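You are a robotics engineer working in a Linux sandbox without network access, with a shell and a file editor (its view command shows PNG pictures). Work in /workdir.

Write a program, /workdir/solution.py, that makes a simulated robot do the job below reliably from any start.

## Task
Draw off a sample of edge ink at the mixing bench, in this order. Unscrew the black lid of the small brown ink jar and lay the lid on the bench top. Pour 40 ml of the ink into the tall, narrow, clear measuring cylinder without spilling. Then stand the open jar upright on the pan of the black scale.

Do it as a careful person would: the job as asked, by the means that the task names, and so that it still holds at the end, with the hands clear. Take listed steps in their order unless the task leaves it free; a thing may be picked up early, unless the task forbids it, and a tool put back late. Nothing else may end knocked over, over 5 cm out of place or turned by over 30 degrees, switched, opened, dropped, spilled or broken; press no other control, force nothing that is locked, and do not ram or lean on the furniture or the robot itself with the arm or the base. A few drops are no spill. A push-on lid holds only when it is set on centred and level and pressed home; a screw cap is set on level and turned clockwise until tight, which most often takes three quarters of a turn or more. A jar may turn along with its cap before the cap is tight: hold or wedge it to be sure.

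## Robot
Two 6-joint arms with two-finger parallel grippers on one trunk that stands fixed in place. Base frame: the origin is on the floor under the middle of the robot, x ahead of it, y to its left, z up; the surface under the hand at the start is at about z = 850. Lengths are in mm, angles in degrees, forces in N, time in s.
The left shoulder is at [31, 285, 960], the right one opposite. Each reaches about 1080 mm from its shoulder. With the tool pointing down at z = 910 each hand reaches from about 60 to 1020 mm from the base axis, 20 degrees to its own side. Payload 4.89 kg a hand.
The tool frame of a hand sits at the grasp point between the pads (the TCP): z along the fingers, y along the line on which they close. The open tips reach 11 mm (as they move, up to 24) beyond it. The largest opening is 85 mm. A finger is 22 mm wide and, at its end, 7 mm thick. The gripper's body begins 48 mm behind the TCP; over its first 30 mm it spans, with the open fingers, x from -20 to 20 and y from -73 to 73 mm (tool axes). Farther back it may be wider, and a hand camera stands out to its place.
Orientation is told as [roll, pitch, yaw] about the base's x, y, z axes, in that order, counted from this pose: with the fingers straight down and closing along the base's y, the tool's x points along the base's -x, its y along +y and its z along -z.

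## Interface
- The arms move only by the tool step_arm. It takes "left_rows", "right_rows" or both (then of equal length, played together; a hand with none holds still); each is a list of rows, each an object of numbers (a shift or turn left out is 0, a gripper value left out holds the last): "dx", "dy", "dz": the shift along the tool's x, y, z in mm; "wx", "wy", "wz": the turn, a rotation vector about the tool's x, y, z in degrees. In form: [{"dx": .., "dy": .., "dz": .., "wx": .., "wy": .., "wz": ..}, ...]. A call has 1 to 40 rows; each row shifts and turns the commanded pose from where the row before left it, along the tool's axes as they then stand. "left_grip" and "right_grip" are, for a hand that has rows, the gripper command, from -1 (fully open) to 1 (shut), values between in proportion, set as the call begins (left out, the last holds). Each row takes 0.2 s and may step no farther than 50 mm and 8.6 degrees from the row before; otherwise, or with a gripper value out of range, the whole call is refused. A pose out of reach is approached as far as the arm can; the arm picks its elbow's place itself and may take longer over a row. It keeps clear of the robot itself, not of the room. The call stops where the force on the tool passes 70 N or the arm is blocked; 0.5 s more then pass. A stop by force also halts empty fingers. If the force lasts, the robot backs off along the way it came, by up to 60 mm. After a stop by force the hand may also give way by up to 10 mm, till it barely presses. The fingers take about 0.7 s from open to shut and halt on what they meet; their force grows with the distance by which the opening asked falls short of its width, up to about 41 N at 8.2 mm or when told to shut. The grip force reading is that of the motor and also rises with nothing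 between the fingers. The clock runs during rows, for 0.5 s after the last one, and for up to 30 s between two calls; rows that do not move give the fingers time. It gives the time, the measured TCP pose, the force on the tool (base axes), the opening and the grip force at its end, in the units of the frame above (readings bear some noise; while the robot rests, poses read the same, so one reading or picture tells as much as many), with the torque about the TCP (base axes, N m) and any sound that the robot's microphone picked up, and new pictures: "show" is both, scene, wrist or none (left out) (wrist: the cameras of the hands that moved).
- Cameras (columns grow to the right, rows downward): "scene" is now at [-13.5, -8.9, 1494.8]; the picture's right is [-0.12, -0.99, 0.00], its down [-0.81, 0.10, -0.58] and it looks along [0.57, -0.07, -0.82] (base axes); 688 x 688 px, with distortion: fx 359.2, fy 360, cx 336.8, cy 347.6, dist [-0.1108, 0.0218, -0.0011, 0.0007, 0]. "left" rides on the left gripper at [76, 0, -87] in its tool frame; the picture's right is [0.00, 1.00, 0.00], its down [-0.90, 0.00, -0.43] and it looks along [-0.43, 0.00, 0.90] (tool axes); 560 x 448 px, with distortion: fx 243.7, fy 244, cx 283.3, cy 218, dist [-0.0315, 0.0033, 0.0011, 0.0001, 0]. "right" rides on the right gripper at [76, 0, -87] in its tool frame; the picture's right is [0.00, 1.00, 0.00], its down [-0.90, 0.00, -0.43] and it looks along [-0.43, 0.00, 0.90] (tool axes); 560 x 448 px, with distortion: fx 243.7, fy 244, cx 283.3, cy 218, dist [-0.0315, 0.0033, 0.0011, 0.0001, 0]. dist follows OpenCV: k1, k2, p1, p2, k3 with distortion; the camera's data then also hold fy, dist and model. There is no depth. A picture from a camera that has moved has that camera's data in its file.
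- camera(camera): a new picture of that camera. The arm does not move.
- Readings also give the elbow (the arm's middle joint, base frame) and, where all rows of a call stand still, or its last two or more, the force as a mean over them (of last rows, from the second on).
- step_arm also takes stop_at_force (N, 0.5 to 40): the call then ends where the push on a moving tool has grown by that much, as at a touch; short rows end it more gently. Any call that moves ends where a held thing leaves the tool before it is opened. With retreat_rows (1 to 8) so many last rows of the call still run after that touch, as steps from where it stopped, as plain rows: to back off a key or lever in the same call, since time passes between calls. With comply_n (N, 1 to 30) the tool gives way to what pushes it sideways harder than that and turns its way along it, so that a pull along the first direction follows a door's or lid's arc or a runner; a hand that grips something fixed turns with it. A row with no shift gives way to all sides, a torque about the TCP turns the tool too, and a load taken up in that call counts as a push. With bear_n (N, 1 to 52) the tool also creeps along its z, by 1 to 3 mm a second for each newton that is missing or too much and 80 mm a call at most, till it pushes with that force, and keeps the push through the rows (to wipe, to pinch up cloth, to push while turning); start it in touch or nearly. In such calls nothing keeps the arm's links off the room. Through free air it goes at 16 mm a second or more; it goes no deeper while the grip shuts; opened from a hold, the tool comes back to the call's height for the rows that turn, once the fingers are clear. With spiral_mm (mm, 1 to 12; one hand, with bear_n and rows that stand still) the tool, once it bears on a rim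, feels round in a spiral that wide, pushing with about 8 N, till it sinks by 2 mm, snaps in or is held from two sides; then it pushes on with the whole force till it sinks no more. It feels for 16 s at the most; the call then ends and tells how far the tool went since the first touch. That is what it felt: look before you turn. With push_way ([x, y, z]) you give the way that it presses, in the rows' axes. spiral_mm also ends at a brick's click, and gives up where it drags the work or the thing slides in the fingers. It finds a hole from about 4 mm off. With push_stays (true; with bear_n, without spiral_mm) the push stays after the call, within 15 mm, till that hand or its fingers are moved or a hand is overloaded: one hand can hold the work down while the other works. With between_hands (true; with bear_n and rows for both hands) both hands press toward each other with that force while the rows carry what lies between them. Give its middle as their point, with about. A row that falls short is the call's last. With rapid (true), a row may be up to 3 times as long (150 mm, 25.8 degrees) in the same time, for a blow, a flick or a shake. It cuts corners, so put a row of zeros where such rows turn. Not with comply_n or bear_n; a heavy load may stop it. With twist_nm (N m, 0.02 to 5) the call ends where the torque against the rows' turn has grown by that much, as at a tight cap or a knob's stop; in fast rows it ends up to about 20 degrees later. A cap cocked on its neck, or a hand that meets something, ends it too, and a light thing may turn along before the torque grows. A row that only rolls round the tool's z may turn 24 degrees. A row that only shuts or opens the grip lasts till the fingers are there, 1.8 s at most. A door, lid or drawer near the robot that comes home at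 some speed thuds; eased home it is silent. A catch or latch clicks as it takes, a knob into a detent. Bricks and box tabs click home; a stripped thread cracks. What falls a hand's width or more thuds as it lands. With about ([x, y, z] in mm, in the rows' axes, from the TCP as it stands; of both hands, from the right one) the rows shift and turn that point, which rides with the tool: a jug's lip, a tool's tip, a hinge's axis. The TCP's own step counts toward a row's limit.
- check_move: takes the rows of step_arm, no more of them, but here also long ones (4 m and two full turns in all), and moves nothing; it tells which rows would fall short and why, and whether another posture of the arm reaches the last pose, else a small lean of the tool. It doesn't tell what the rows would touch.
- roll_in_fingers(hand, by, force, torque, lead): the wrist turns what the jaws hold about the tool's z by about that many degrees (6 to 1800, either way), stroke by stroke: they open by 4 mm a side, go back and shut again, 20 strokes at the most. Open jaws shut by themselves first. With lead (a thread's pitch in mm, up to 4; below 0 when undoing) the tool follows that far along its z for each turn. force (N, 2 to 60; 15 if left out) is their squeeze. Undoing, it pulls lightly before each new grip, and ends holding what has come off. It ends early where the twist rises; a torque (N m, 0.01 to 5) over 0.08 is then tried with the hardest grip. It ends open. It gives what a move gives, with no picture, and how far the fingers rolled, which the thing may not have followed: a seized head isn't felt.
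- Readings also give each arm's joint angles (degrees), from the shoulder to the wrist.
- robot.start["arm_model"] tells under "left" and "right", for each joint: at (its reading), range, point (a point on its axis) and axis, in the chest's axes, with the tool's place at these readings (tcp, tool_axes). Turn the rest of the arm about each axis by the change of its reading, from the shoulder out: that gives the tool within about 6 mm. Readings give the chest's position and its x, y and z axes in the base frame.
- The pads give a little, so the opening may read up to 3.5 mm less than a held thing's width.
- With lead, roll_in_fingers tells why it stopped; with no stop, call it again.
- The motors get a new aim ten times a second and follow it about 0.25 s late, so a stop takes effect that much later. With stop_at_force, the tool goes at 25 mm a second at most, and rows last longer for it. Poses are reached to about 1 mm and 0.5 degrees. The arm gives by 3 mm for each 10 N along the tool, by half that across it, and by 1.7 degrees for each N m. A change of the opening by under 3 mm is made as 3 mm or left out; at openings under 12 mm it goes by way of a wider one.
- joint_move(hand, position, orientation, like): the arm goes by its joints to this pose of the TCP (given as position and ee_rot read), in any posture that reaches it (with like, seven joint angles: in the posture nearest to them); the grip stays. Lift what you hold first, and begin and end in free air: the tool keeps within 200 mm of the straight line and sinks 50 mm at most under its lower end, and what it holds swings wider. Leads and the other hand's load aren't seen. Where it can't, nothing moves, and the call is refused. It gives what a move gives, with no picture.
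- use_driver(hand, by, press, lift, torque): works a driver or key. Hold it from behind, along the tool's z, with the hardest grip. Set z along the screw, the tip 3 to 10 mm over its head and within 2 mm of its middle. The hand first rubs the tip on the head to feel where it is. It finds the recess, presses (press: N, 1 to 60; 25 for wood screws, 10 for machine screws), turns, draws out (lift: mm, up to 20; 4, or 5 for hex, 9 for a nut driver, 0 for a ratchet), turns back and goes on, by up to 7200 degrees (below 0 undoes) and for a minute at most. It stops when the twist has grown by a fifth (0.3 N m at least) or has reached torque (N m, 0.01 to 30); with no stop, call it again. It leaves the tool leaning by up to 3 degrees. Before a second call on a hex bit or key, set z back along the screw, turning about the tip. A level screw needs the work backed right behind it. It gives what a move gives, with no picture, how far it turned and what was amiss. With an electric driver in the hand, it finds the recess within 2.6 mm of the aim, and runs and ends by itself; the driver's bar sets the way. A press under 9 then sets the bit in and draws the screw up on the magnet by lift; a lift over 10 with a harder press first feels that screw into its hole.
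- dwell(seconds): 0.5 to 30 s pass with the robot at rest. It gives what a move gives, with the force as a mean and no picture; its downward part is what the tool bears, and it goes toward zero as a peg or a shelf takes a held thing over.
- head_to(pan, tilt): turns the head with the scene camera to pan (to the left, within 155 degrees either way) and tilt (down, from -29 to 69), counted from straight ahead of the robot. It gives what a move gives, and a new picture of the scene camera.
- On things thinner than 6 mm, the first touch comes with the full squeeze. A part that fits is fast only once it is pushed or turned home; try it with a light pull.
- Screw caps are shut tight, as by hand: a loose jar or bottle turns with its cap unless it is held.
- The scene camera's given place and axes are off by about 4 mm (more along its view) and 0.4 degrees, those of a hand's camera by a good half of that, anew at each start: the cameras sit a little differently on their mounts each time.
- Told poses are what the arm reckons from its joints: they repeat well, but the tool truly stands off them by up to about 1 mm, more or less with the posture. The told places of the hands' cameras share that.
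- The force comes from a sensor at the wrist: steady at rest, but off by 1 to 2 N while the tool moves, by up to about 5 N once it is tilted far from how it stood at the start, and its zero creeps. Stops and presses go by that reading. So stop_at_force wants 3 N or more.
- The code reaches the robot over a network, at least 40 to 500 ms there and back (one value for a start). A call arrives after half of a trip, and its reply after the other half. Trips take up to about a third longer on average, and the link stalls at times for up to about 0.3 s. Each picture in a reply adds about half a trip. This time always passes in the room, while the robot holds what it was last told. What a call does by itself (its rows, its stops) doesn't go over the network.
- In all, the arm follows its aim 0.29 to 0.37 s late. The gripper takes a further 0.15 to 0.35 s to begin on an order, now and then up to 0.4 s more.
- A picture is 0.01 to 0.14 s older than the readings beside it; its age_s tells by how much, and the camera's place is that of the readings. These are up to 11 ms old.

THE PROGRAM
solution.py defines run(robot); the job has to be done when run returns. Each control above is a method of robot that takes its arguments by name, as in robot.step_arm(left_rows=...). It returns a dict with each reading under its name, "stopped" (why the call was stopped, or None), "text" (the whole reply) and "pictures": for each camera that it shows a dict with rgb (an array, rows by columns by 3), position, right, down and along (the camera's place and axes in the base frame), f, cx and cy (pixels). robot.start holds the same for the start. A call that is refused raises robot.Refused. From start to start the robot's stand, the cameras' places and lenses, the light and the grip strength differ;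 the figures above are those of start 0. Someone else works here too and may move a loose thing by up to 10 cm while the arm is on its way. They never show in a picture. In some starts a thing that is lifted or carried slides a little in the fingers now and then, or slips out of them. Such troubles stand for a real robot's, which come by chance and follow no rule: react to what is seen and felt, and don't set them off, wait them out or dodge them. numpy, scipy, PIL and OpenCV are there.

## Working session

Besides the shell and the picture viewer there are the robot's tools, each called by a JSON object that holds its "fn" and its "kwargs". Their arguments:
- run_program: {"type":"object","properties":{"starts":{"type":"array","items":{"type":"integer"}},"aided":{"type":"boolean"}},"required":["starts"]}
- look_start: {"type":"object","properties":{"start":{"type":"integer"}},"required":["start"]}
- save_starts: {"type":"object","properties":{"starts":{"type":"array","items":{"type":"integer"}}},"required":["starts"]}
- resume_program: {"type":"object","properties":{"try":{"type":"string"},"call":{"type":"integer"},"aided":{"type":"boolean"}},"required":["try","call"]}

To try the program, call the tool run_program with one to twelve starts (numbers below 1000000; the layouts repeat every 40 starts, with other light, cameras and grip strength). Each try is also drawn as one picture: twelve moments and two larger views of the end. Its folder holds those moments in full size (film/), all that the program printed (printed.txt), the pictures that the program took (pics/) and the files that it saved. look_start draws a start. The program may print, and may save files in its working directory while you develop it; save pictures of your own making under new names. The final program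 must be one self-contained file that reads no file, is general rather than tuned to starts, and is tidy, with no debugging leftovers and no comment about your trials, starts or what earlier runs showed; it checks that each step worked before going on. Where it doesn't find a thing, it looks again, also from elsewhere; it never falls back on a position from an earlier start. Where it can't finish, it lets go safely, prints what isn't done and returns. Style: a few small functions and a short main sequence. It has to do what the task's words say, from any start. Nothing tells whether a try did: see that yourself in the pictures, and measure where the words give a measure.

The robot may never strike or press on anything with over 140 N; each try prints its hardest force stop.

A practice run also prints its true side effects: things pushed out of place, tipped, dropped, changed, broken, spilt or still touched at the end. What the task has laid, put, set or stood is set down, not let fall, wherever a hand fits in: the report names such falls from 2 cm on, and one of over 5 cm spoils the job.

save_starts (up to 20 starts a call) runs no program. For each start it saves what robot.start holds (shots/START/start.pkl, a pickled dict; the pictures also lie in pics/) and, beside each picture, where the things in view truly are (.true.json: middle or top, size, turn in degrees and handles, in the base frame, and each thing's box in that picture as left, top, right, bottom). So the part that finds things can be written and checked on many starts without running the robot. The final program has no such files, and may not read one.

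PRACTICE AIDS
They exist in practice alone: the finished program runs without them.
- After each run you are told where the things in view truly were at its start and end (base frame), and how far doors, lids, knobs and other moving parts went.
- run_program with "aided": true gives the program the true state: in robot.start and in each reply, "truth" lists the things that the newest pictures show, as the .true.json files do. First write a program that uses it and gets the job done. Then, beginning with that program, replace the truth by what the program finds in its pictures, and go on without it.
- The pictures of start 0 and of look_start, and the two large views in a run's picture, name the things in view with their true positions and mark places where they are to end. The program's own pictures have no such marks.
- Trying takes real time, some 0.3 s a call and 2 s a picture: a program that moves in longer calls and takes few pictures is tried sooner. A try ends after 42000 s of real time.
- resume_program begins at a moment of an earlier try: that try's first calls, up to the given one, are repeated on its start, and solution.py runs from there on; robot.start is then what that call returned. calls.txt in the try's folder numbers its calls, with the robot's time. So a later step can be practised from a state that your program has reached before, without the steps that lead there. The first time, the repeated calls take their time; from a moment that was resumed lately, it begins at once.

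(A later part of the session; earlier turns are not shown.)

{"fn": "run_program", "kwargs": {"starts": [25,26,27,28,29,30,31,32,33,34,35,36]}}

```text
start 25: the program ran to its end; ended at 275 s after 148 calls; force stops 0; side effects: none; picture: runs/016_start25/film.png
truly, at the start (base frame, mm): edge ink jar middle [270.0, 180.0, 887.0], turned -90.0 degrees; measuring cylinder middle [330.0, -20.0, 975.0], turned 90.0 degrees; mixing scale pan top [740.0, -168.0, 868.0], turned -180.0 degrees; edge ink jar lid middle [270.0, 180.0, 921.0], turned -90.0 degrees; cement can middle [500.0, -150.0, 915.0], turned -90.0 degrees
truly, at the end (base frame, mm): edge ink jar middle [738.0, -162.0, 905.0], turned -77.0 degrees; measuring cylinder middle [330.0, -20.0, 975.0], turned 90.0 degrees; mixing scale pan top [740.0, -168.0, 868.0], turned -180.0 degrees; mixing scale tare button middle [685.0, -64.0, 869.0], slid to -0.0 (shut 0.0, open 2.0); mixing scale middle [740.0, -150.0, 859.0], turned -180.0 degrees; cement can middle [500.0, -150.0, 915.0], turned -90.0 degrees; latex beaker middle [450.0, 80.0, 915.0], turned -90.0 degrees; mixing cup middle [400.0, -400.0, 895.0], turned -90.0 degrees; edge ink jar lid middle [425.0, -259.0, 857.0], turned 170.0 degrees; stirring stick middle [270.0, -550.0, 854.0], turned 98.0 degrees
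truly, parts that move: mixing scale tare button slides from 0 (shut) to 2 (open) mm: -0 at the start, -0 to -0 on the way, -0 at the end
Poured: 40.7 ml.

start 26: the program ran to its end; ended at 239 s after 117 calls; force stops 0; side effects: none; picture: runs/016_start26/film.png
truly, at the start (base frame, mm): edge ink jar middle [270.0, 180.0, 887.0], turned -90.0 degrees; measuring cylinder middle [330.0, -20.0, 975.0], turned 90.0 degrees; mixing scale pan top [740.0, -168.0, 868.0], turned 180.0 degrees; cement can middle [500.0, -150.0, 915.0], turned -90.0 degrees; edge ink jar lid middle [270.0, 180.0, 921.0], turned -90.0 degrees; latex beaker middle [450.0, 80.0, 915.0], turned -90.0 degrees
truly, at the end (base frame, mm): edge ink jar middle [740.0, -173.0, 905.0], turned -76.0 degrees; measuring cylinder middle [330.0, -20.0, 975.0], turned 90.0 degrees; mixing scale pan top [740.0, -168.0, 868.0], turned 180.0 degrees; mixing scale tare button middle [685.0, -64.0, 869.0], slid to -0.0 (shut 0.0, open 2.0); mixing scale middle [740.0, -150.0, 859.0], turned 180.0 degrees; cement can middle [500.0, -150.0, 915.0], turned -90.0 degrees; latex beaker middle [450.0, 80.0, 915.0], turned -90.0 degrees; mixing cup middle [400.0, -400.0, 895.0], turned -90.0 degrees; edge ink jar lid middle [432.0, -259.0, 857.0], turned 170.0 degrees; stirring stick middle [270.0, -550.0, 854.0], turned 98.0 degrees
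truly, parts that move: mixing scale tare button slides from 0 (shut) to 2 (open) mm: -0 at the start, -0 to -0 on the way, -0 at the end
Poured: 41.2 ml.

start 27: the program ran to its end; ended at 198 s after 111 calls; force stops 0; side effects: none; picture: runs/016_start27/film.png
truly, at the start (base frame, mm): edge ink jar middle [270.0, 180.0, 887.0], turned -90.0 degrees; measuring cylinder middle [330.0, -20.0, 975.0], turned 90.0 degrees; mixing scale pan top [740.0, -168.0, 868.0], turned -180.0 degrees; cement can middle [500.0, -150.0, 915.0], turned -90.0 degrees
truly, at the end (base frame, mm): edge ink jar middle [752.0, -161.0, 905.0], turned -78.0 degrees; measuring cylinder middle [330.0, -20.0, 975.0], turned 90.0 degrees; mixing scale pan top [740.0, -168.0, 868.0], turned -180.0 degrees; mixing scale tare button middle [685.0, -64.0, 869.0], slid to -0.0 (shut 0.0, open 2.0); mixing scale middle [740.0, -150.0, 859.0], turned -180.0 degrees; cement can middle [500.0, -150.0, 915.0], turned -90.0 degrees; latex beaker middle [450.0, 80.0, 915.0], turned -90.0 degrees; mixing cup middle [400.0, -400.0, 895.0], turned -90.0 degrees; edge ink jar lid middle [433.0, -257.0, 857.0], turned 171.0 degrees; stirring stick middle [270.0, -550.0, 854.0], turned 98.0 degrees
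truly, parts that move: mixing scale tare button slides from 0 (shut) to 2 (open) mm: -0 at the start, -0 to -0 on the way, -0 at the end
Poured: 41.0 ml.

start 28: the program ran to its end; ended at 195 s after 111 calls; force stops 0; side effects: none; picture: runs/016_start28/film.png
truly, at the start (base frame, mm): edge ink jar middle [270.0, 180.0, 887.0], turned -90.0 degrees; measuring cylinder middle [330.0, -20.0, 975.0], turned 90.0 degrees; mixing scale pan top [740.0, -168.0, 868.0], turned 180.0 degrees; edge ink jar lid middle [270.0, 180.0, 921.0], turned -90.0 degrees
truly, at the end (base frame, mm): edge ink jar middle [744.0, -174.0, 905.0], turned -79.0 degrees; measuring cylinder middle [330.0, -20.0, 975.0], turned 90.0 degrees; mixing scale pan top [740.0, -168.0, 868.0], turned 180.0 degrees; mixing scale tare button middle [685.0, -64.0, 869.0], slid to -0.0 (shut 0.0, open 2.0); mixing scale middle [740.0, -150.0, 859.0], turned 180.0 degrees; cement can middle [500.0, -150.0, 915.0], turned -90.0 degrees; latex beaker middle [450.0, 80.0, 915.0], turned -90.0 degrees; mixing cup middle [400.0, -400.0, 895.0], turned -90.0 degrees; edge ink jar lid middle [423.0, -267.0, 857.0], turned 170.0 degrees; stirring stick middle [270.0, -550.0, 854.0], turned 98.0 degrees
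truly, parts that move: mixing scale tare button slides from 0 (shut) to 2 (open) mm: -0 at the start, -0 to -0 on the way, -0 at the end
Poured: 41.0 ml.

start 29: the program ran to its end; ended at 192 s after 111 calls; force stops 0; side effects: none; picture: runs/016_start29/film.png
truly, at the start (base frame, mm): edge ink jar middle [270.0, 180.0, 887.0], turned -90.0 degrees; measuring cylinder middle [330.0, -20.0, 975.0], turned 90.0 degrees; mixing scale pan top [740.0, -168.0, 868.0], turned -180.0 degrees; edge ink jar lid middle [270.0, 180.0, 921.0], turned -90.0 degrees
truly, at the end (base frame, mm): edge ink jar middle [738.0, -168.0, 905.0], turned -79.0 degrees; measuring cylinder middle [330.0, -20.0, 975.0], turned 90.0 degrees; mixing scale pan top [740.0, -168.0, 868.0], turned -180.0 degrees; mixing scale tare button middle [685.0, -64.0, 869.0], slid to -0.0 (shut 0.0, open 2.0); mixing scale middle [740.0, -150.0, 859.0], turned -180.0 degrees; cement can middle [500.0, -150.0, 915.0], turned -90.0 degrees; latex beaker middle [450.0, 80.0, 915.0], turned -90.0 degrees; mixing cup middle [400.0, -400.0, 895.0], turned -90.0 degrees; edge ink jar lid middle [424.0, -260.0, 857.0], turned 168.0 degrees; stirring stick middle [270.0, -550.0, 854.0], turned 98.0 degrees
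truly, parts that move: mixing scale tare button slides from 0 (shut) to 2 (open) mm: -0 at the start, -0 to -0 on the way, -0 at the end
Poured: 40.7 ml.

start 30: the program ran to its end; ended at 227 s after 128 calls; force stops 0; side effects: none; picture: runs/016_start30/film.png
truly, at the start (base frame, mm): edge ink jar middle [270.0, 180.0, 887.0], turned -90.0 degrees; measuring cylinder middle [330.0, -20.0, 975.0], turned 90.0 degrees; mixing scale pan top [740.0, -168.0, 868.0], turned 180.0 degrees; edge ink jar lid middle [270.0, 180.0, 921.0], turned -90.0 degrees; cement can middle [500.0, -150.0, 915.0], turned -90.0 degrees; latex beaker middle [450.0, 80.0, 915.0], turned -90.0 degrees
truly, at the end (base frame, mm): edge ink jar middle [746.0, -169.0, 905.0], turned -79.0 degrees; measuring cylinder middle [330.0, -20.0, 975.0], turned 90.0 degrees; mixing scale pan top [740.0, -168.0, 868.0], turned -180.0 degrees; mixing scale tare button middle [685.0, -64.0, 869.0], slid to -0.0 (shut 0.0, open 2.0); mixing scale middle [740.0, -150.0, 859.0], turned -180.0 degrees; cement can middle [500.0, -150.0, 915.0], turned -90.0 degrees; latex beaker middle [450.0, 80.0, 915.0], turned -90.0 degrees; mixing cup middle [400.0, -400.0, 895.0], turned -90.0 degrees; edge ink jar lid middle [431.0, -268.0, 857.0], turned 170.0 degrees; stirring stick middle [270.0, -550.0, 854.0], turned 98.0 degrees
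truly, parts that move: mixing scale tare button slides from 0 (shut) to 2 (open) mm: -0 at the start, -0 to -0 on the way, -0 at the end
Poured: 38.5 ml.

start 31: the program ran to its end; ended at 186 s after 120 calls; force stops 0; side effects: none; picture: runs/016_start31/film.png
truly, at the start (base frame, mm): edge ink jar middle [270.0, 180.0, 887.0], turned -90.0 degrees; measuring cylinder middle [330.0, -20.0, 975.0], turned 90.0 degrees; mixing scale pan top [740.0, -168.0, 868.0], turned 180.0 degrees; edge ink jar lid middle [270.0, 180.0, 921.0], turned -90.0 degrees; cement can middle [500.0, -150.0, 915.0], turned -90.0 degrees; latex beaker middle [450.0, 80.0, 915.0], turned -90.0 degrees
truly, at the end (base frame, mm): edge ink jar middle [741.0, -166.0, 905.0], turned -75.0 degrees; measuring cylinder middle [330.0, -20.0, 975.0], turned 90.0 degrees; mixing scale pan top [740.0, -168.0, 868.0], turned 180.0 degrees; mixing scale tare button middle [685.0, -64.0, 869.0], slid to -0.0 (shut 0.0, open 2.0); mixing scale middle [740.0, -150.0, 859.0], turned 180.0 degrees; cement can middle [500.0, -150.0, 915.0], turned -90.0 degrees; latex beaker middle [450.0, 80.0, 915.0], turned -90.0 degrees; mixing cup middle [400.0, -400.0, 895.0], turned -90.0 degrees; edge ink jar lid middle [425.0, -263.0, 857.0], turned 170.0 degrees; stirring stick middle [270.0, -550.0, 854.0], turned 98.0 degrees
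truly, parts that move: mixing scale tare button slides from 0 (shut) to 2 (open) mm: -0 at the start, -0 to -0 on the way, -0 at the end
Poured: 39.2 ml.

start 32: the program ran to its end; ended at 213 s after 103 calls; force stops 0; side effects: none; picture: runs/016_start32/film.png
truly, at the start (base frame, mm): edge ink jar middle [270.0, 180.0, 887.0], turned -90.0 degrees; measuring cylinder middle [330.0, -20.0, 975.0], turned 90.0 degrees; mixing scale pan top [740.0, -168.0, 868.0], turned -180.0 degrees; edge ink jar lid middle [270.0, 180.0, 921.0], turned -90.0 degrees; cement can middle [500.0, -150.0, 915.0], turned -90.0 degrees; latex beaker middle [450.0, 80.0, 915.0], turned -90.0 degrees
truly, at the end (base frame, mm): edge ink jar middle [736.0, -173.0, 905.0], turned -79.0 degrees; measuring cylinder middle [330.0, -20.0, 975.0], turned 90.0 degrees; mixing scale pan top [740.0, -168.0, 868.0], turned -180.0 degrees; mixing scale tare button middle [685.0, -64.0, 869.0], slid to -0.0 (shut 0.0, open 2.0); mixing scale middle [740.0, -150.0, 859.0], turned -180.0 degrees; cement can middle [500.0, -150.0, 915.0], turned -90.0 degrees; latex beaker middle [450.0, 80.0, 915.0], turned -90.0 degrees; mixing cup middle [400.0, -400.0, 895.0], turned -90.0 degrees; edge ink jar lid middle [423.0, -267.0, 857.0], turned 169.0 degrees; stirring stick middle [270.0, -550.0, 854.0], turned 98.0 degrees
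truly, parts that move: mixing scale tare button slides from 0 (shut) to 2 (open) mm: -0 at the start, -0 to -0 on the way, -0 at the end
Poured: 39.5 ml.

start 33: the program ran to its end; ended at 191 s after 109 calls; force stops 0; side effects: none; picture: runs/016_start33/film.png
truly, at the start (base frame, mm): edge ink jar middle [270.0, 180.0, 887.0], turned -90.0 degrees; measuring cylinder middle [330.0, -20.0, 975.0], turned 90.0 degrees; mixing scale pan top [740.0, -168.0, 868.0], turned 180.0 degrees; edge ink jar lid middle [270.0, 180.0, 921.0], turned -90.0 degrees; cement can middle [500.0, -150.0, 915.0], turned -90.0 degrees
truly, at the end (base frame, mm): edge ink jar middle [738.0, -162.0, 905.0], turned -75.0 degrees; measuring cylinder middle [330.0, -20.0, 975.0], turned 90.0 degrees; mixing scale pan top [740.0, -168.0, 868.0], turned -180.0 degrees; mixing scale tare button middle [685.0, -64.0, 869.0], slid to -0.0 (shut 0.0, open 2.0); mixing scale middle [740.0, -150.0, 859.0], turned -180.0 degrees; cement can middle [500.0, -150.0, 915.0], turned -90.0 degrees; latex beaker middle [450.0, 80.0, 915.0], turned -90.0 degrees; mixing cup middle [400.0, -400.0, 895.0], turned -90.0 degrees; edge ink jar lid middle [415.0, -266.0, 857.0], turned 169.0 degrees; stirring stick middle [270.0, -550.0, 854.0], turned 98.0 degrees
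truly, parts that move: mixing scale tare button slides from 0 (shut) to 2 (open) mm: -0 at the start, -0 to -0 on the way, -0 at the end
Poured: 40.0 ml.

start 34: the program ran to its end; ended at 193 s after 117 calls; force stops 0; side effects: none; picture: runs/016_start34/film.png
truly, at the start (base frame, mm): edge ink jar middle [270.0, 180.0, 887.0], turned -90.0 degrees; measuring cylinder middle [330.0, -20.0, 975.0], turned 90.0 degrees; mixing scale pan top [740.0, -168.0, 868.0], turned -180.0 degrees; edge ink jar lid middle [270.0, 180.0, 921.0], turned -90.0 degrees
truly, at the end (base frame, mm): edge ink jar middle [738.0, -172.0, 905.0], turned -79.0 degrees; measuring cylinder middle [330.0, -20.0, 975.0], turned 90.0 degrees; mixing scale pan top [740.0, -168.0, 868.0], turned -180.0 degrees; mixing scale tare button middle [685.0, -64.0, 869.0], slid to -0.0 (shut 0.0, open 2.0); mixing scale middle [740.0, -150.0, 859.0], turned -180.0 degrees; cement can middle [500.0, -150.0, 915.0], turned -90.0 degrees; latex beaker middle [450.0, 80.0, 915.0], turned -90.0 degrees; mixing cup middle [400.0, -400.0, 895.0], turned -90.0 degrees; edge ink jar lid middle [425.0, -267.0, 857.0], turned 169.0 degrees; stirring stick middle [270.0, -550.0, 854.0], turned 98.0 degrees
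truly, parts that move: mixing scale tare button slides from 0 (shut) to 2 (open) mm: -0 at the start, -0 to -0 on the way, -0 at the end
Poured: 40.2 ml.

start 35: the program ran to its end; ended at 198 s after 116 calls; force stops 0; side effects: none; picture: runs/016_start35/film.png
truly, at the start (base frame, mm): edge ink jar middle [270.0, 180.0, 887.0], turned -90.0 degrees; measuring cylinder middle [330.0, -20.0, 975.0], turned 90.0 degrees; mixing scale pan top [740.0, -168.0, 868.0], turned 180.0 degrees; edge ink jar lid middle [270.0, 180.0, 921.0], turned -90.0 degrees; latex beaker middle [450.0, 80.0, 915.0], turned -90.0 degrees; cement can middle [500.0, -150.0, 915.0], turned -90.0 degrees
truly, at the end (base frame, mm): edge ink jar middle [735.0, -167.0, 905.0], turned -75.0 degrees; measuring cylinder middle [330.0, -20.0, 975.0], turned 90.0 degrees; mixing scale pan top [740.0, -168.0, 868.0], turned 180.0 degrees; mixing scale tare button middle [685.0, -64.0, 869.0], slid to -0.0 (shut 0.0, open 2.0); mixing scale middle [740.0, -150.0, 859.0], turned 180.0 degrees; cement can middle [500.0, -150.0, 915.0], turned -90.0 degrees; latex beaker middle [450.0, 80.0, 915.0], turned -90.0 degrees; mixing cup middle [400.0, -400.0, 895.0], turned -90.0 degrees; edge ink jar lid middle [422.0, -263.0, 857.0], turned 170.0 degrees; stirring stick middle [270.0, -550.0, 854.0], turned 98.0 degrees
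truly, parts that move: mixing scale tare button slides from 0 (shut) to 2 (open) mm: -0 at the start, -0 to -0 on the way, -0 at the end
Poured: 39.7 ml.

start 36: the program ran to its end; ended at 198 s after 118 calls; force stops 0; side effects: none; picture: runs/016_start36/film.png
truly, at the start (base frame, mm): edge ink jar middle [270.0, 180.0, 887.0], turned -90.0 degrees; measuring cylinder middle [330.0, -20.0, 975.0], turned 90.0 degrees; mixing scale pan top [740.0, -168.0, 868.0], turned 180.0 degrees; edge ink jar lid middle [270.0, 180.0, 921.0], turned -90.0 degrees
truly, at the end (base frame, mm): edge ink jar middle [732.0, -160.0, 905.0], turned -76.0 degrees; measuring cylinder middle [330.0, -20.0, 975.0], turned 90.0 degrees; mixing scale tare button middle [685.0, -64.0, 869.0], slid to -0.0 (shut 0.0, open 2.0); mixing scale middle [740.0, -150.0, 859.0], turned 180.0 degrees; cement can middle [500.0, -150.0, 915.0], turned -90.0 degrees; latex beaker middle [450.0, 80.0, 915.0], turned -90.0 degrees; mixing cup middle [400.0, -400.0, 895.0], turned -90.0 degrees; edge ink jar lid middle [421.0, -262.0, 857.0], turned 169.0 degrees; stirring stick middle [270.0, -550.0, 854.0], turned 98.0 degrees
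truly, parts that move: mixing scale tare button slides from 0 (shut) to 2 (open) mm: -0 at the start, -0 to -0 on the way, -0 at the end
Poured: 39.7 ml.
```

```bash
cd /workdir; cp solution.py /workdir/dev/solution_016.py; cmp solution.py runs/016_start25/solution.py && echo same; head -3 runs/016_start25/calls.txt | cut -c1-250; for s in $(seq 25 36); do grep -iE "left the tool|slip" runs/016_start$s/calls.txt | cut -c1-260 | sed "s/^/$s: /"; done; ls runs/016_start25/pics | tail -8; cat runs/016_start25/pics/$(ls runs/016_start25/pics | grep json | tail -1) | tr -d ' \n' | cut -c1-500
```

```text
same
1 11.9 s step_arm
2 16.7 s step_arm
3 17.0 s camera
160_right.json
160_right.png
167_scene.json
167_scene.png
170_left.json
170_left.png
179_left.json
179_left.png
{"position":[701.5,42.1,1115.1],"right":[-0.9666,0.2564,0.0011],"down":[0.1713,0.649,-0.7412],"along":[-0.1907,-0.7163,-0.6712],"f":243.7,"cx":283.3,"cy":218.0,"fy":244.0,"dist":[-0.0315,0.0033,0.0011,0.0001,0],"model":"radial","age_s":0.047}
```

```bash
cd /workdir; wc -l solution.py; cmp solution.py dev/solution_016.py && echo same; ls runs | tail -20; ls runs/016_start25 runs/016_start25/pics | head -100
```

```text
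620 solution.py
same
015_start13
015_start14
015_start15
015_start17
015_start18
015_start20
015_start21
015_start23
016_start25
016_start26
016_start27
016_start28
016_start29
016_start30
016_start31
016_start32
016_start33
016_start34
016_start35
016_start36
runs/016_start25:
calls.txt
film
film.png
pics
printed.txt
solution.py

runs/016_start25/pics:
000_left.json
000_left.png
000_right.json
000_right.png
000_scene.json
000_scene.png
004_right.json
004_right.png
007_right.json
007_right.png
010_right.json
010_right.png
015_right.json
015_right.png
061_right.json
061_right.png
062_left.json
062_left.png
070_right.json
070_right.png
075_right.json
075_right.png
078_right.json
078_right.png
080_right.json
080_right.png
084_left.json
084_left.png
091_right.json
091_right.png
097_right.json
097_right.png
099_right.json
099_right.png
102_right.json
102_right.png
105_left.json
105_left.png
108_left.json
108_left.png
110_right.json
110_right.png
115_right.json
115_right.png
116_left.json
116_left.png
118_left.json
118_left.png
121_right.json
121_right.png
122_left.json
122_left.png
124_right.json
124_right.png
126_right.json
126_right.png
127_left.json
127_left.png
130_right.json
130_right.png
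132_right.json
132_right.png
134_right.json
134_right.png
136_right.json
136_right.png
138_right.json
138_right.png
140_right.json
140_right.png
142_right.json
142_right.png
145_right.json
145_right.png
147_right.json
147_right.png
149_right.json
149_right.png
151_right.json
151_right.png
153_right.json
153_right.png
155_right.json
155_right.png
157_right.json
157_right.png
160_right.json
160_right.png
167_scene.json
167_scene.png
170_left.json
```

```bash
cd /workdir; sed -n 1,330p solution.py
```

```text
"""Open the ink jar, pour 40 ml into the measuring cylinder, stand the jar on the scale.

The left hand holds the jar from the side. The right hand unscrews the lid and
otherwise serves as a camera. Millimetres and degrees, in the base frame.
"""
from functools import partial

import cv2
import numpy as np
from scipy.ndimage import distance_transform_edt, gaussian_filter, map_coordinates
from scipy.optimize import minimize
from scipy.spatial.transform import Rotation

# The bench, the squares on it (middle, half width) that are searched for the things and
# for room to lay the lid, and the sizes of the things.
BENCH = 850.0
WORK_MIDDLE, WORK_HALF = (560.0, 0.0), 420.0
SPARE_MIDDLE, SPARE_HALF = (420.0, -250.0), 70.0
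JAR_RADIUS, JAR_BORE, JAR_HEIGHT = 32.0, 29.8, 75.0
LID_RADIUS, LID_HEIGHT, LID_TOP, THREAD_PITCH = 35.7, 14.0, BENCH + 78.0, 4.0
FOOT_RADIUS, FOOT_TOP, RIM_RADIUS, RIM_TOP = 30.5, BENCH + 6.0, 14.3, BENCH + 250.0
TUBE_BORE, TUBE_FLOOR, MM_PER_ML = 13.5, BENCH + 12.0, 1.74
SCALE_HALF, SCALE_TOP, PAN_SHIFT = (85.0, 110.0), BENCH + 18.0, 18.0

# The arms: where they stand, how far the tool lies beside an arm's plane with its wrist
# at right angles, how the jar is taken, a height at which a hand clears everything, and
# places from which the right camera surveys the bench.
LEFT_BASE, RIGHT_BASE, WRIST_OFFSET = (60.0, 420.0), (60.0, -420.0), 366.0
GRIP_AZIMUTH, GRIP_DIP, GRIP_HEIGHT = -120.0, 16.0, 35.0
CLEAR = RIM_TOP + 55.0
LOOKOUTS = ((380.0, -110.0, 1260.0), (330.0, -300.0, 1200.0))

# The pour: its amount, what each degree of tilt gives, by how much the level reads too high
# while the surface is stirred up, and tilts at which no ink runs yet and none is left.
SAMPLE_ML, ML_PER_DEGREE, SWELL_ML = 40.0, 3.1, 3.8
DRY_TILT, LAST_TILT = 40.0, 100.0

UP = np.array([0.0, 0.0, 1.0])
FINGERS_DOWN = np.diag([-1.0, 1.0, -1.0])


class Failed(Exception):
    """A step could not be done."""


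class Slipped(Failed):
    """A held thing has left the fingers."""


def heading(azimuth):
    return np.array([np.cos(np.radians(azimuth)), np.sin(np.radians(azimuth)), 0.0])


def azimuth_of(way):
    return np.degrees(np.arctan2(way[1], way[0]))


def at_height(point, z):
    return np.array([point[0], point[1], z], float)


def apart(a, b):
    return float(np.hypot(a[0] - b[0], a[1] - b[1]))


def tool_axes(azimuth, dip):
    """Fingers point along the azimuth, dipped below level, with the camera on top."""
    c, s = np.cos(np.radians(dip)), np.sin(np.radians(dip))
    x, z = s * heading(azimuth) + c * UP, c * heading(azimuth) - s * UP
    return np.column_stack([x, np.cross(z, x), z])


# ---------------------------------------------------------------- seeing

class View:
    """A picture, read at the places where points of the room show in it."""

    def __init__(self, picture):
        self.picture = picture
        self.place = np.asarray(picture["position"], float)
        self.axes = np.column_stack([picture[k] for k in ("right", "down", "along")])
        rgb = cv2.GaussianBlur(picture["rgb"].astype(np.float32), (0, 0), 0.7)
        red, green, blue = np.moveaxis(np.log(rgb + 8), 2, 0)
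        self.layers = {"light": (red + green + blue) / 3, "warm": red - blue}

    def read(self, layer, points):
        """Values of a layer at the points; NaN outside the picture."""
        local = (points - self.place) @ self.axes
        x, y = np.moveaxis(local[..., :2] / np.maximum(local[..., 2:], 1.0), -1, 0)
        k1, k2, p1, p2, k3 = self.picture["dist"]
        r2 = x * x + y * y
        gain = 1 + r2 * (k1 + r2 * (k2 + r2 * k3))
        u = self.picture["f"] * (x * gain + 2 * p1 * x * y + p2 * (r2 + 2 * x * x)) + self.picture["cx"]
        v = self.picture["fy"] * (y * gain + 2 * p2 * x * y + p1 * (r2 + 2 * y * y)) + self.picture["cy"]
        return map_coordinates(self.layers[layer], [v, u], order=1, cval=np.nan)

    def edge(self, layer, points, gaps, scale):
        """How well, from -1 to 1, the layer rises outward across an outline."""
        rise = self.read(layer, points + gaps) - self.read(layer, points - gaps)
        return np.nan_to_num(np.tanh(rise / scale)).mean(-1)

    def line(self, points, gaps, scale):
        """The share of an outline that a thin dark line follows."""
        beside = np.minimum(self.read("light", points + gaps), self.read("light", points - gaps))
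        return np.nan_to_num(np.tanh((beside - self.read("light", points)) / scale)).clip(0).mean(-1)


def spokes(count, first=0.0, last=360.0):
    return np.array([heading(a) for a in np.linspace(first, last, count, endpoint=False)])


def grid(middle, half, step):
    offsets = np.arange(-half, half + step / 2, step)
    x, y = np.meshgrid(middle[0] + offsets, middle[1] + offsets, indexing="ij")
    return np.stack([x, y, np.full_like(x, middle[2])], -1)


def locate(match, views, middle, half, step=4.0):
    """Best place for match(view, places, blur) in a level square, and its score."""
    places = grid(middle, half, step).reshape(-1, 1, 3)
    scores = np.mean([match(view, places, step) for view in views], 0)
    best, score = places[scores.argmax(), 0], scores.max()
    for blur in (step / 2, step / 4):
        places = grid(best, 2 * blur, blur / 3).reshape(-1, 1, 3)
        best = places[np.sum([match(view, places, blur) for view in views], 0).argmax(), 0]
    return best, score


def match_lid(view, places, blur, radius=LID_RADIUS):
    """An evenly dark disc."""
    out = spokes(32)
    mottled = np.nan_to_num(view.read("light", places + 22 * out[::2]).std(-1))
    return view.edge("light", places + radius * out, blur * out, 0.4) - mottled


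def match_rim(view, places, blur):
    """The cylinder's rim, a thin dark ring."""
    out = spokes(48)
    return view.line(places + RIM_RADIUS * out, (blur + 1) * out, 0.3)


def match_cylinder(view, places, blur):
    """A foot that is blue all over, with plain bench round it."""
    out = spokes(24)
    mottled = (view.read("light", places + 22 * out).std(-1) / 2
               + view.read("warm", places + (FOOT_RADIUS + blur + 2) * out).std(-1))
    return view.edge("warm", places + FOOT_RADIUS * out, (blur + 2) * out, 0.2) - np.nan_to_num(mottled, nan=0.5)


def match_scale(view, places, blur, turn=0.0):
    """A dark rectangle."""
    points, gaps = [], []
    for side in range(4):
        out, along = heading(turn + 90 * side), heading(turn + 90 * side + 90)
        reach, length = SCALE_HALF[side % 2], SCALE_HALF[1 - side % 2]
        points += [reach * out + t * length * along for t in np.linspace(-0.8, 0.8, 8)]
        gaps += [(blur + 2) * out] * 8
    return view.edge("light", places + np.array(points), np.array(gaps), 0.3)


locate_lid = partial(locate, match_lid)
locate_open_jar = partial(locate, partial(match_lid, radius=JAR_RADIUS - 1))
locate_cylinder = partial(locate, match_cylinder)


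def locate_pan(views, near, half):
    """Middle of the pan, which lies away from the scale's bright display, and the score."""
    fits = [(*locate(partial(match_scale, turn=turn), views, near, half, 6.0), turn)
            for turn in range(-42, 43, 7)]
    middle, score, turn = max(fits, key=lambda fit: fit[1])
    shift = heading(turn + 90)
    ends = [np.nanmean([view.read("light", grid(middle + side * 88 * shift, 12, 3)) for view in views])
            for side in (-1, 1)]
    return middle + PAN_SHIFT * shift * np.sign(ends[0] - ends[1]), score


def locate_free_spot(views, near, half):
    """The place on the bench that is farthest from any outline, scored 1 for 150 mm of room."""
    step, margin = 2.0, 60
    places = grid(near, half + step * margin, step)
    busy = np.zeros(places.shape[:2], bool)
    for view in views:
        for layer in view.layers:
            flat = gaussian_filter(view.read(layer, places), 1.5)
            busy |= ~(np.hypot(*np.gradient(flat)) < 0.04)
    room = step * distance_transform_edt(~busy)[margin:-margin, margin:-margin]
    return places[margin:-margin, margin:-margin].reshape(-1, 3)[room.argmax()], room.max() / 150


def locate_rim(view, near):
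    """Middle of the cylinder's rim, with its height judged by its size, and the score."""
    places = [locate(match_rim, [view], near + rise * UP, 15.0, 1.2)[0] for rise in range(-10, 11, 2)]
    return max(((place, match_rim(view, place, 1.0)) for place in places), key=lambda fit: fit[1])


def locate_mouth(view, position, axes, guess):
    """Fit the open jar in the hand: its mouth's middle in tool axes, and the tool's dip to it."""
    ring, arc = spokes(48), spokes(24, -90, 90)

    def match(middles, dip, blur):
        frame = axes @ tool_axes(0, dip).T
        places, out, far = (position + middles @ axes.T)[..., None, :], ring @ frame.T, arc @ frame.T
        return (view.edge("light", places + JAR_BORE * out, blur * out, 0.4)
                + 0.7 * view.edge("warm", places + JAR_RADIUS * far, -blur * far, 0.6))

    def polish(jar):
        for blur in (1.0, 0.5):
            fit = minimize(lambda jar: -match(jar[:3], jar[3], blur), jar, method="Nelder-Mead", options={
                "initial_simplex": np.vstack([jar, jar + blur * np.eye(4)]), "xatol": 0.05, "fatol": 2e-3})
            jar = fit.x
        return jar, -fit.fun

    middles = guess[:3] + np.mgrid[-20:10:1.5, -4.5:5:1.5, -14:13:2.0].reshape(3, -1).T
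    seeds = [np.r_[middles[match(middles, dip, 1.2).argmax()], dip] for dip in guess[3] + np.arange(-6, 13, 3)]
    return max(map(polish, [guess, *seeds]), key=lambda fit: fit[1])


def read_level(view, empty, foot):
    """Millilitres in the cylinder, by the front and back edges of the ink's surface; 0 if none shows."""
    facing = azimuth_of(foot - view.place)
    volumes = np.arange(0, 65, 0.25)
    arcs = np.vstack([spokes(15, facing + side - 56, facing + side + 64) for side in (0, 180)])
    edges = at_height(foot, TUBE_FLOOR) + MM_PER_ML * volumes[:, None, None] * UP + TUBE_BORE * arcs
    below, above = (empty.read("light", edges + gap * UP) - view.read("light", edges + gap * UP)
                    for gap in (-1.5, 1.5))
    scores = np.nan_to_num(np.tanh((below - above) / 0.5)).mean(1)
    return volumes[scores.argmax()] if scores.max() > 0.4 else 0.0

# ---------------------------------------------------------------- moving

class Rig:
    """The robot, its latest readings, and moves told in the base frame."""

    def __init__(self, robot):
        self.robot, self.now = robot, dict(robot.start)
        self.aims = {}   # per hand, the pose that it was last sent to
        self.rests = {}  # per hand, a pose in which its load would stand on the bench

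    def pose(self, hand):
        turn = Rotation.from_euler("xyz", self.now[hand + "_ee_rot"], degrees=True)
        return np.array(self.now[hand + "_position"], float), turn.as_matrix() @ FINGERS_DOWN

    def force(self, hand):
        return np.array(self.now[hand + "_wrist_force"], float)

    def holds(self, hand, radius):
        return abs(self.now[hand + "_width"] - 2 * radius + 1) < 3.5

    def look(self, *cameras):
        return [View(self.robot.camera(camera=name)["pictures"][name]) for name in cameras]

    def step(self, hand, rows, **options):
        """Play rows in the tool's axes; tell whether they ran to their end."""
        rows = [dict(zip(("dx", "dy", "dz", "wx", "wy", "wz"), map(float, row))) for row in rows]
        self.now = self.robot.step_arm(**{hand + "_rows": rows}, **options)
        if self.now["stopped"] or any(any(row.values()) for row in rows):
            self.aims.pop(hand, None)
        if "left the tool" in (self.now["stopped"] or ""):
            raise Slipped(f"the {hand} hand lost what it held")
        return not self.now["stopped"]

    def shut(self, hand):
        self.step(hand, [np.zeros(6)], **{hand + "_grip": 1})

    def open(self, hand):
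        self.rests.pop(hand, None)
        self.step(hand, [np.zeros(6)], **{hand + "_grip": -1})

    def move(self, hand, goal, axes=None, speed=150.0, spin=25.0, **options):
        """Go straight to a pose, easing in and out; tell whether the hand got there."""
        start, start_axes = self.pose(hand)
        if hand in self.aims:
            start = (start + self.aims[hand][0]) / 2
            start_axes = Rotation.from_matrix([start_axes, self.aims[hand][1]]).mean().as_matrix()
        axes = start_axes if axes is None else axes
        shift, turn = goal - start, Rotation.from_matrix(start_axes.T @ axes).as_rotvec(degrees=True)
        count = max(1, int(np.ceil(5 * max(np.linalg.norm(shift) / speed, np.linalg.norm(turn) / spin))))
        share = np.linspace(0, 1, count + 1)
        if "stop_at_force" not in options:
            share = share ** 2 * (3 - 2 * share)
        rows = [part * np.r_[Rotation.from_rotvec(-done * turn, degrees=True).apply(start_axes.T @ shift), turn]
                for done, part in zip(share, np.diff(share))]
        if not all(self.step(hand, rows[k:k + 40], **options) for k in range(0, count, 40)):
            return False
        self.aims[hand] = (np.array(goal, float), axes)
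        return np.linalg.norm(self.pose(hand)[0] - goal) < 6

    def go(self, hand, goal, axes=None, **options):
        """A move through free air, which has to arrive."""
        if not self.move(hand, goal, axes, **options):
            raise Failed(f"the {hand} hand did not get through: {self.now['stopped'] or 'out of reach'}")

    def rise(self, hand, z, **options):
        self.go(hand, at_height(self.pose(hand)[0], z), **options)

    def set_down(self, hand, touch):
        """Lower what the hand holds until it is borne, and let go; touch is where that is expected."""
        self.go(hand, touch + 25 * UP, speed=80)
        self.move(hand, touch - 12 * UP, speed=10, stop_at_force=4)
        if not self.now["stopped"]:
            raise Failed(f"nothing bore what the {hand} hand was setting down")
        self.open(hand)


# ---------------------------------------------------------------- finding

def hover(rig, target, azimuth=-90.0, z=CLEAR):
    """Bring the right hand, fingers down, over a place by a way that clears everything."""
    if rig.pose("right")[0][2] < CLEAR - 10:
        rig.rise("right", CLEAR)
    rig.go("right", at_height(target, z), tool_axes(azimuth, 90))


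def watch(rig, target):
    """Bring the right hand beside a place, so that its camera looks at it."""
    hover(rig, target + 110 * heading(-90))


def find(rig, name, locator, near, views, half=130.0, wider=120.0):
    """Locate a thing; if it doesn't show, look from elsewhere and over more of the bench."""
    place, score = locator(views, near, half)
    for lookout in LOOKOUTS:
        if score > 0.4:
            break
        hover(rig, lookout, 180.0, lookout[2])
        fits = [locator([view], near, half + wider) for view in rig.look("right", "scene")]
        place, score = max(fits, key=lambda fit: fit[1])
    if score <= 0.4:
        raise Failed(f"the {name} was not found")
    return place
```

```bash
cd /workdir; sed -n 330,640p solution.py
```

```text
    return place


# ---------------------------------------------------------------- jar and lid

def take_jar(rig, jar, locator):
    """Grip the jar's body with the left hand while the right camera watches from above."""
    axes = tool_axes(GRIP_AZIMUTH, GRIP_DIP)
    for _ in range(5):
        grasp = at_height(jar, BENCH + GRIP_HEIGHT)
        rig.go("left", at_height(grasp - 100 * axes[:, 2], BENCH + 170), axes)
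        watch(rig, jar)
        for stand_off in (100, 55, 0):
            aimed, jar = jar, find(rig, "jar", locator, jar, rig.look("right"))
            grasp = at_height(jar, BENCH + GRIP_HEIGHT)
            guard = {} if stand_off == 100 else {"speed": 25, "stop_at_force": 6}
            if apart(aimed, jar) > 12 or not rig.move("left", grasp - stand_off * axes[:, 2], axes, **guard):
                break
        else:
            rig.shut("left")
            if rig.holds("left", JAR_RADIUS):
                across = axes[:, 1]
                return jar + across * (across @ (rig.pose("left")[0] - jar))
        back_off(rig)
    raise Failed("the jar could not be gripped")


def back_off(rig):
    """Open the left hand and take it up and away from the jar."""
    rig.open("left")
    rig.rise("left", max(BENCH + 170, rig.pose("left")[0][2]), speed=80)


def make_room(rig, jar, cylinder):
    """Slide the held jar to where the right hand fits in between left arm and cylinder."""
    place = jar
    for _ in range(20):
        for thing, least, most in ((RIGHT_BASE, 0, 720), (LEFT_BASE, 325, 900), (cylinder, 150, 900)):
            way = at_height(place, 0) - at_height(thing, 0)
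            place = place + way * (np.clip(apart(place, thing), least, most) / apart(place, thing) - 1)
    rig.go("left", rig.pose("left")[0] + place - jar, speed=25)
    return place


def unscrew(rig, lid):
    """Undo the lid stroke by stroke, until a light pull meets no resistance."""
    stroke = 80.0
    start_axes = tool_axes(GRIP_AZIMUTH - stroke / 2, 90)
    rig.go("right", lid + 200 * UP + 50 * heading(-90), start_axes)
    rig.go("right", lid + 40 * UP)
    lid = lid + 3 * UP
    for _ in range(14):
        if not rig.move("right", lid, start_axes, speed=25, stop_at_force=10):
            raise Failed("the fingers could not be set round the lid")
        slack = rig.force("right")
        rig.shut("right")
        if not rig.holds("right", LID_RADIUS):
            raise Failed("the lid could not be gripped")
        rise = THREAD_PITCH * stroke / 360
        rig.step("right", [np.array([0, 0, -rise, 0, 0, -stroke]) / 8] * 8)
        lid = lid + rise * UP + 0.2 * at_height(rig.force("right") - slack, 0)
        rig.step("right", [(0, 0, -1, 0, 0, 0)] * 3)
        if (slack - rig.force("right"))[2] < 2 and rig.move("right", lid + 20 * UP, speed=10, stop_at_force=5):
            return
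        rig.open("right")
        rig.step("right", [(0, 0, 0, 0, 0, stroke / 4)] * 4)
    raise Failed("the lid did not come off")


def lay_lid(rig, spot):
    """Lay the held lid on the bench and check that it lies there."""
    touch = at_height(spot, BENCH + LID_HEIGHT + 3)
    rig.rests["right"] = touch, tool_axes(-140, 90)
    rig.go("right", at_height(rig.pose("right")[0] + 40 * heading(-90), CLEAR), speed=50)
    hover(rig, spot, -140.0)
    rig.set_down("right", touch)
    rig.rise("right", CLEAR)
    top = at_height(spot, BENCH + LID_HEIGHT)
    find(rig, "laid lid", locate_lid, top, rig.look("right"), half=30.0, wider=0.0)


def seen_from_hand(rig, mouth):
    """The mouth of an upright jar in the left tool's axes, and the tool's dip to that jar."""
    position, axes = rig.pose("left")
    return np.r_[axes.T @ (mouth - position), np.degrees(np.arcsin(-axes[2, 2]))]


def sight_jar(rig, held):
    """See how the open jar now sits in the left hand; give that and the view."""
    if not rig.holds("left", JAR_RADIUS):
        raise Slipped("the jar is no longer in the hand")
    for _ in range(2):
        view = rig.look("left")[0]
        seen, score = locate_mouth(view, *rig.pose("left"), held)
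        if score > 0.6:
            return seen, view
    raise Failed("the jar's open mouth does not show in the hand")


def lift_jar(rig, jar):
    """Lift the open jar clear; tell how it sits in the hand."""
    held = sight_jar(rig, seen_from_hand(rig, at_height(jar, BENCH + JAR_HEIGHT)))[0]
    rig.rests["left"] = rig.pose("left")
    rig.rise("left", CLEAR, speed=40)
    return sight_jar(rig, held)[0]


# ---------------------------------------------------------------- pouring

class Gauge:
    """The right camera's watch on the cylinder: the millilitres in it, and their rise per second."""

    def __init__(self, rig, foot, empty):
        self.rig, self.foot, self.empty = rig, foot, empty
        self.amount, self.rate, self.period, self.time = 0.0, 0.0, 1.0, rig.now["time_s"]

    def update(self):
        amount = max(self.amount, read_level(self.rig.look("right")[0], self.empty, self.foot) - SWELL_ML)
        self.period, self.time = self.rig.now["time_s"] - self.time, self.rig.now["time_s"]
        self.rate, self.amount = (amount - self.amount) / self.period, amount


def meet_at_cylinder(rig, foot):
    """Bring the jar behind the cylinder and the right camera low beside it; give the gauge."""
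    sideways = tool_axes(127, 18)[:, [1, 0, 2]] * (-1, 1, 1)
    for _ in range(3):
        watch(rig, foot + 40 * heading(-90))
        foot = find(rig, "cylinder", locate_cylinder, foot, rig.look("right"))
        rig.go("right", at_height(foot + (45, -120, 0), CLEAR), sideways, right_grip=0.9)
        rig.go("right", at_height(foot + (45, -80, 0), BENCH + 180), speed=80)
        rig.go("left", at_height(foot - 90 * heading(GRIP_AZIMUTH), CLEAR), speed=50)
        view = rig.look("right")[0]
        seen, score = locate_cylinder([view], foot, 12.0)
        if score > 0.4:
            return Gauge(rig, seen, view)
    raise Failed("the cylinder could not be kept in view")


def tip(rig, held, rim, tilt, ahead=8.0, spin=15.0):
    """Tilt the jar with its wall clear of the rim and its lip ahead of the rim's middle.

    The ink clings to the wall for about that distance before it falls.
    """
    axes = tool_axes(GRIP_AZIMUTH, held[3] + tilt)
    lip = held[:3] + JAR_RADIUS * tool_axes(0, held[3])[0]
    slope = np.radians(max(tilt, 25))
    above = max(15, (9 + 23 * np.cos(slope)) / np.sin(slope))
    rig.go("left", rim + ahead * heading(GRIP_AZIMUTH) + above * UP - axes @ lip, axes, speed=40, spin=spin)


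def aim_at_rim(rig, held, foot):
    """Tilt the jar short of the cylinder, so that one picture shows both its mouth and the rim."""
    rim = at_height(foot, RIM_TOP)
    held = sight_jar(rig, held)[0]
    for short in (42, 54):
        tip(rig, held, rim, DRY_TILT, -short)
        held, view = sight_jar(rig, held)
        seen, score = locate_rim(view, rim)
        if score > 0.35:
            return held, seen
    raise Failed("the cylinder's rim was not found")


def hold_at(rig, held, rim, gauge, tilt, readings=1, spin=15.0):
    """Keep the jar at a tilt over the rim for so many readings of the level."""
    for _ in range(readings):
        tip(rig, held, rim, tilt, spin=spin)
        gauge.update()


def trickle(rig, held, rim, gauge, tilt):
    """Tilt on, ever more slowly, until the ink under way makes up the sample or the flow stalls."""
    stalled = 0.0
    while stalled < 3.5 and tilt < LAST_TILT:
        flow = np.clip((SAMPLE_ML - gauge.amount - 4 * gauge.rate) / 6, 1.3, 3.0)
        tilt += flow * gauge.period / ML_PER_DEGREE
        hold_at(rig, held, rim, gauge, tilt)
        if gauge.amount + (flow + gauge.rate) / 2 * (0.4 + gauge.period) >= SAMPLE_ML:
            break
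        stalled = stalled + gauge.period if gauge.rate < 0.2 else 0.0
    return tilt


def pour(rig, held, rim, gauge):
    """Tilt until the ink runs, then trickle and tip back until the sample is in; end upright."""
    tilt = DRY_TILT + 5
    try:
        hold_at(rig, held, rim, gauge, tilt)
        while not gauge.amount and tilt < 80:
            held = sight_jar(rig, held)[0]
            tilt += 7.5
            hold_at(rig, held, rim, gauge, tilt, 2)
        while 0 < gauge.amount < SAMPLE_ML - 2 and tilt < LAST_TILT:
            tilt = trickle(rig, held, rim, gauge, tilt)
            hold_at(rig, held, rim, gauge, tilt - 15, 2, spin=25)
    finally:
        tip(rig, held, rim, 25, 0, spin=20)
        tip(rig, held, rim, 0, -30, spin=20)
    if gauge.amount < SAMPLE_ML - 4:
        raise Failed(f"only {gauge.amount:.0f} ml show in the cylinder")
    print(f"{'Too much' if gauge.amount > SAMPLE_ML + 4 else 'Poured'}: {gauge.amount:.1f} ml.")
    return held


def draw_sample(rig, jar, cylinder):
    """Carry the open jar over and pour, taking it anew if it slips out on the way."""
    for _ in range(3):
        try:
            held = lift_jar(rig, jar)
            gauge = meet_at_cylinder(rig, cylinder)
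            held, rim = aim_at_rim(rig, held, gauge.foot)
        except Slipped:
            below = at_height(rig.pose("left")[0], BENCH + JAR_HEIGHT)
            back_off(rig)
            jar = take_jar(rig, below, locate_open_jar)
        else:
            return pour(rig, held, rim, gauge)
    raise Failed("the jar kept slipping out of the fingers")


# ---------------------------------------------------------------- the scale

def stand_on_scale(rig, held, pan):
    """Stand the jar on the middle of the pan, take the hand away and check that it stands there."""
    rig.rise("left", CLEAR)
    hover(rig, LOOKOUTS[1], 180.0, LOOKOUTS[1][2])
    seen = find(rig, "scale", locate_pan, pan, rig.look("scene"))
    pan = (pan + seen) / 2 if apart(pan, seen) < 35 else seen
    square_wrist = np.degrees(np.arccos(WRIST_OFFSET / apart(pan, LEFT_BASE)))
    azimuth = azimuth_of(pan[:2] - LEFT_BASE) - square_wrist + 2
    rig.go("left", at_height(pan + (-60, 130, 0), RIM_TOP), tool_axes(azimuth, GRIP_DIP), speed=80)
    rig.go("left", pan + 120 * UP, speed=80)
    held = sight_jar(rig, held)[0]
    axes = tool_axes(azimuth, max(held[3], GRIP_DIP - 1))
    mouth = pan + JAR_HEIGHT * UP
    touch = mouth - axes @ held[:3]
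    rig.go("left", touch + 40 * UP, axes, speed=80)
    rig.set_down("left", touch)
    back_off(rig)
    rig.go("left", pan + (-50, 150, 150))
    if locate_mouth(rig.look("left")[0], *rig.pose("left"), seen_from_hand(rig, mouth))[1] < 0.4:
        find(rig, "jar on the pan", locate_open_jar, mouth, rig.look("scene"), half=36.0, wider=0.0)


# ---------------------------------------------------------------- the job

def survey(rig):
    """Where jar, cylinder and pan are, and a free spot for the lid."""
    views = {name: View(picture) for name, picture in rig.robot.start["pictures"].items()}
    everywhere = {"views": list(views.values()), "half": WORK_HALF, "wider": 0.0}
    jar = find(rig, "jar", locate_lid, at_height(WORK_MIDDLE, LID_TOP), **everywhere)
    cylinder = find(rig, "cylinder", locate_cylinder, at_height(WORK_MIDDLE, FOOT_TOP), **everywhere)
    pan = find(rig, "scale", locate_pan, at_height(WORK_MIDDLE, SCALE_TOP), **everywhere)
    spot = find(rig, "free spot", locate_free_spot, at_height(SPARE_MIDDLE, BENCH),
                [views["scene"]], half=SPARE_HALF, wider=0.0)
    return jar, cylinder, pan, spot


def let_go(rig, hand):
    """Stand what the hand still carries on the bench, open the hand and raise it."""
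    if hand in rig.rests and rig.now[hand + "_width"] > JAR_RADIUS:
        touch, axes = rig.rests[hand]
        rig.rise(hand, CLEAR + 20, speed=50)
        rig.go(hand, at_height(touch, CLEAR + 20), axes, speed=80)
        rig.set_down(hand, touch)
    rig.open(hand)
    rig.rise(hand, CLEAR, speed=80)


def run(robot):
    rig = Rig(robot)
    to_do = ["lid off and on the bench", "40 ml in the cylinder", "jar on the scale"]
    try:
        jar, cylinder, pan, spot = survey(rig)
        jar = take_jar(rig, jar, locate_lid)
        watch(rig, cylinder)
        cylinder = find(rig, "cylinder", locate_cylinder, cylinder, rig.look("right"))
        jar = make_room(rig, jar, cylinder)
        unscrew(rig, jar)
        lay_lid(rig, spot)
        to_do.pop(0)
        held = draw_sample(rig, jar, cylinder)
        to_do.pop(0)
        stand_on_scale(rig, held, pan)
    except (Failed, robot.Refused) as trouble:
        print(f"Not done: {'; '.join(to_do)} ({trouble}).")
        for hand in ("right", "left"):
            try:
                let_go(rig, hand)
            except (Failed, robot.Refused) as trouble:
                print(f"The {hand} hand stays where it is ({trouble}).")
```

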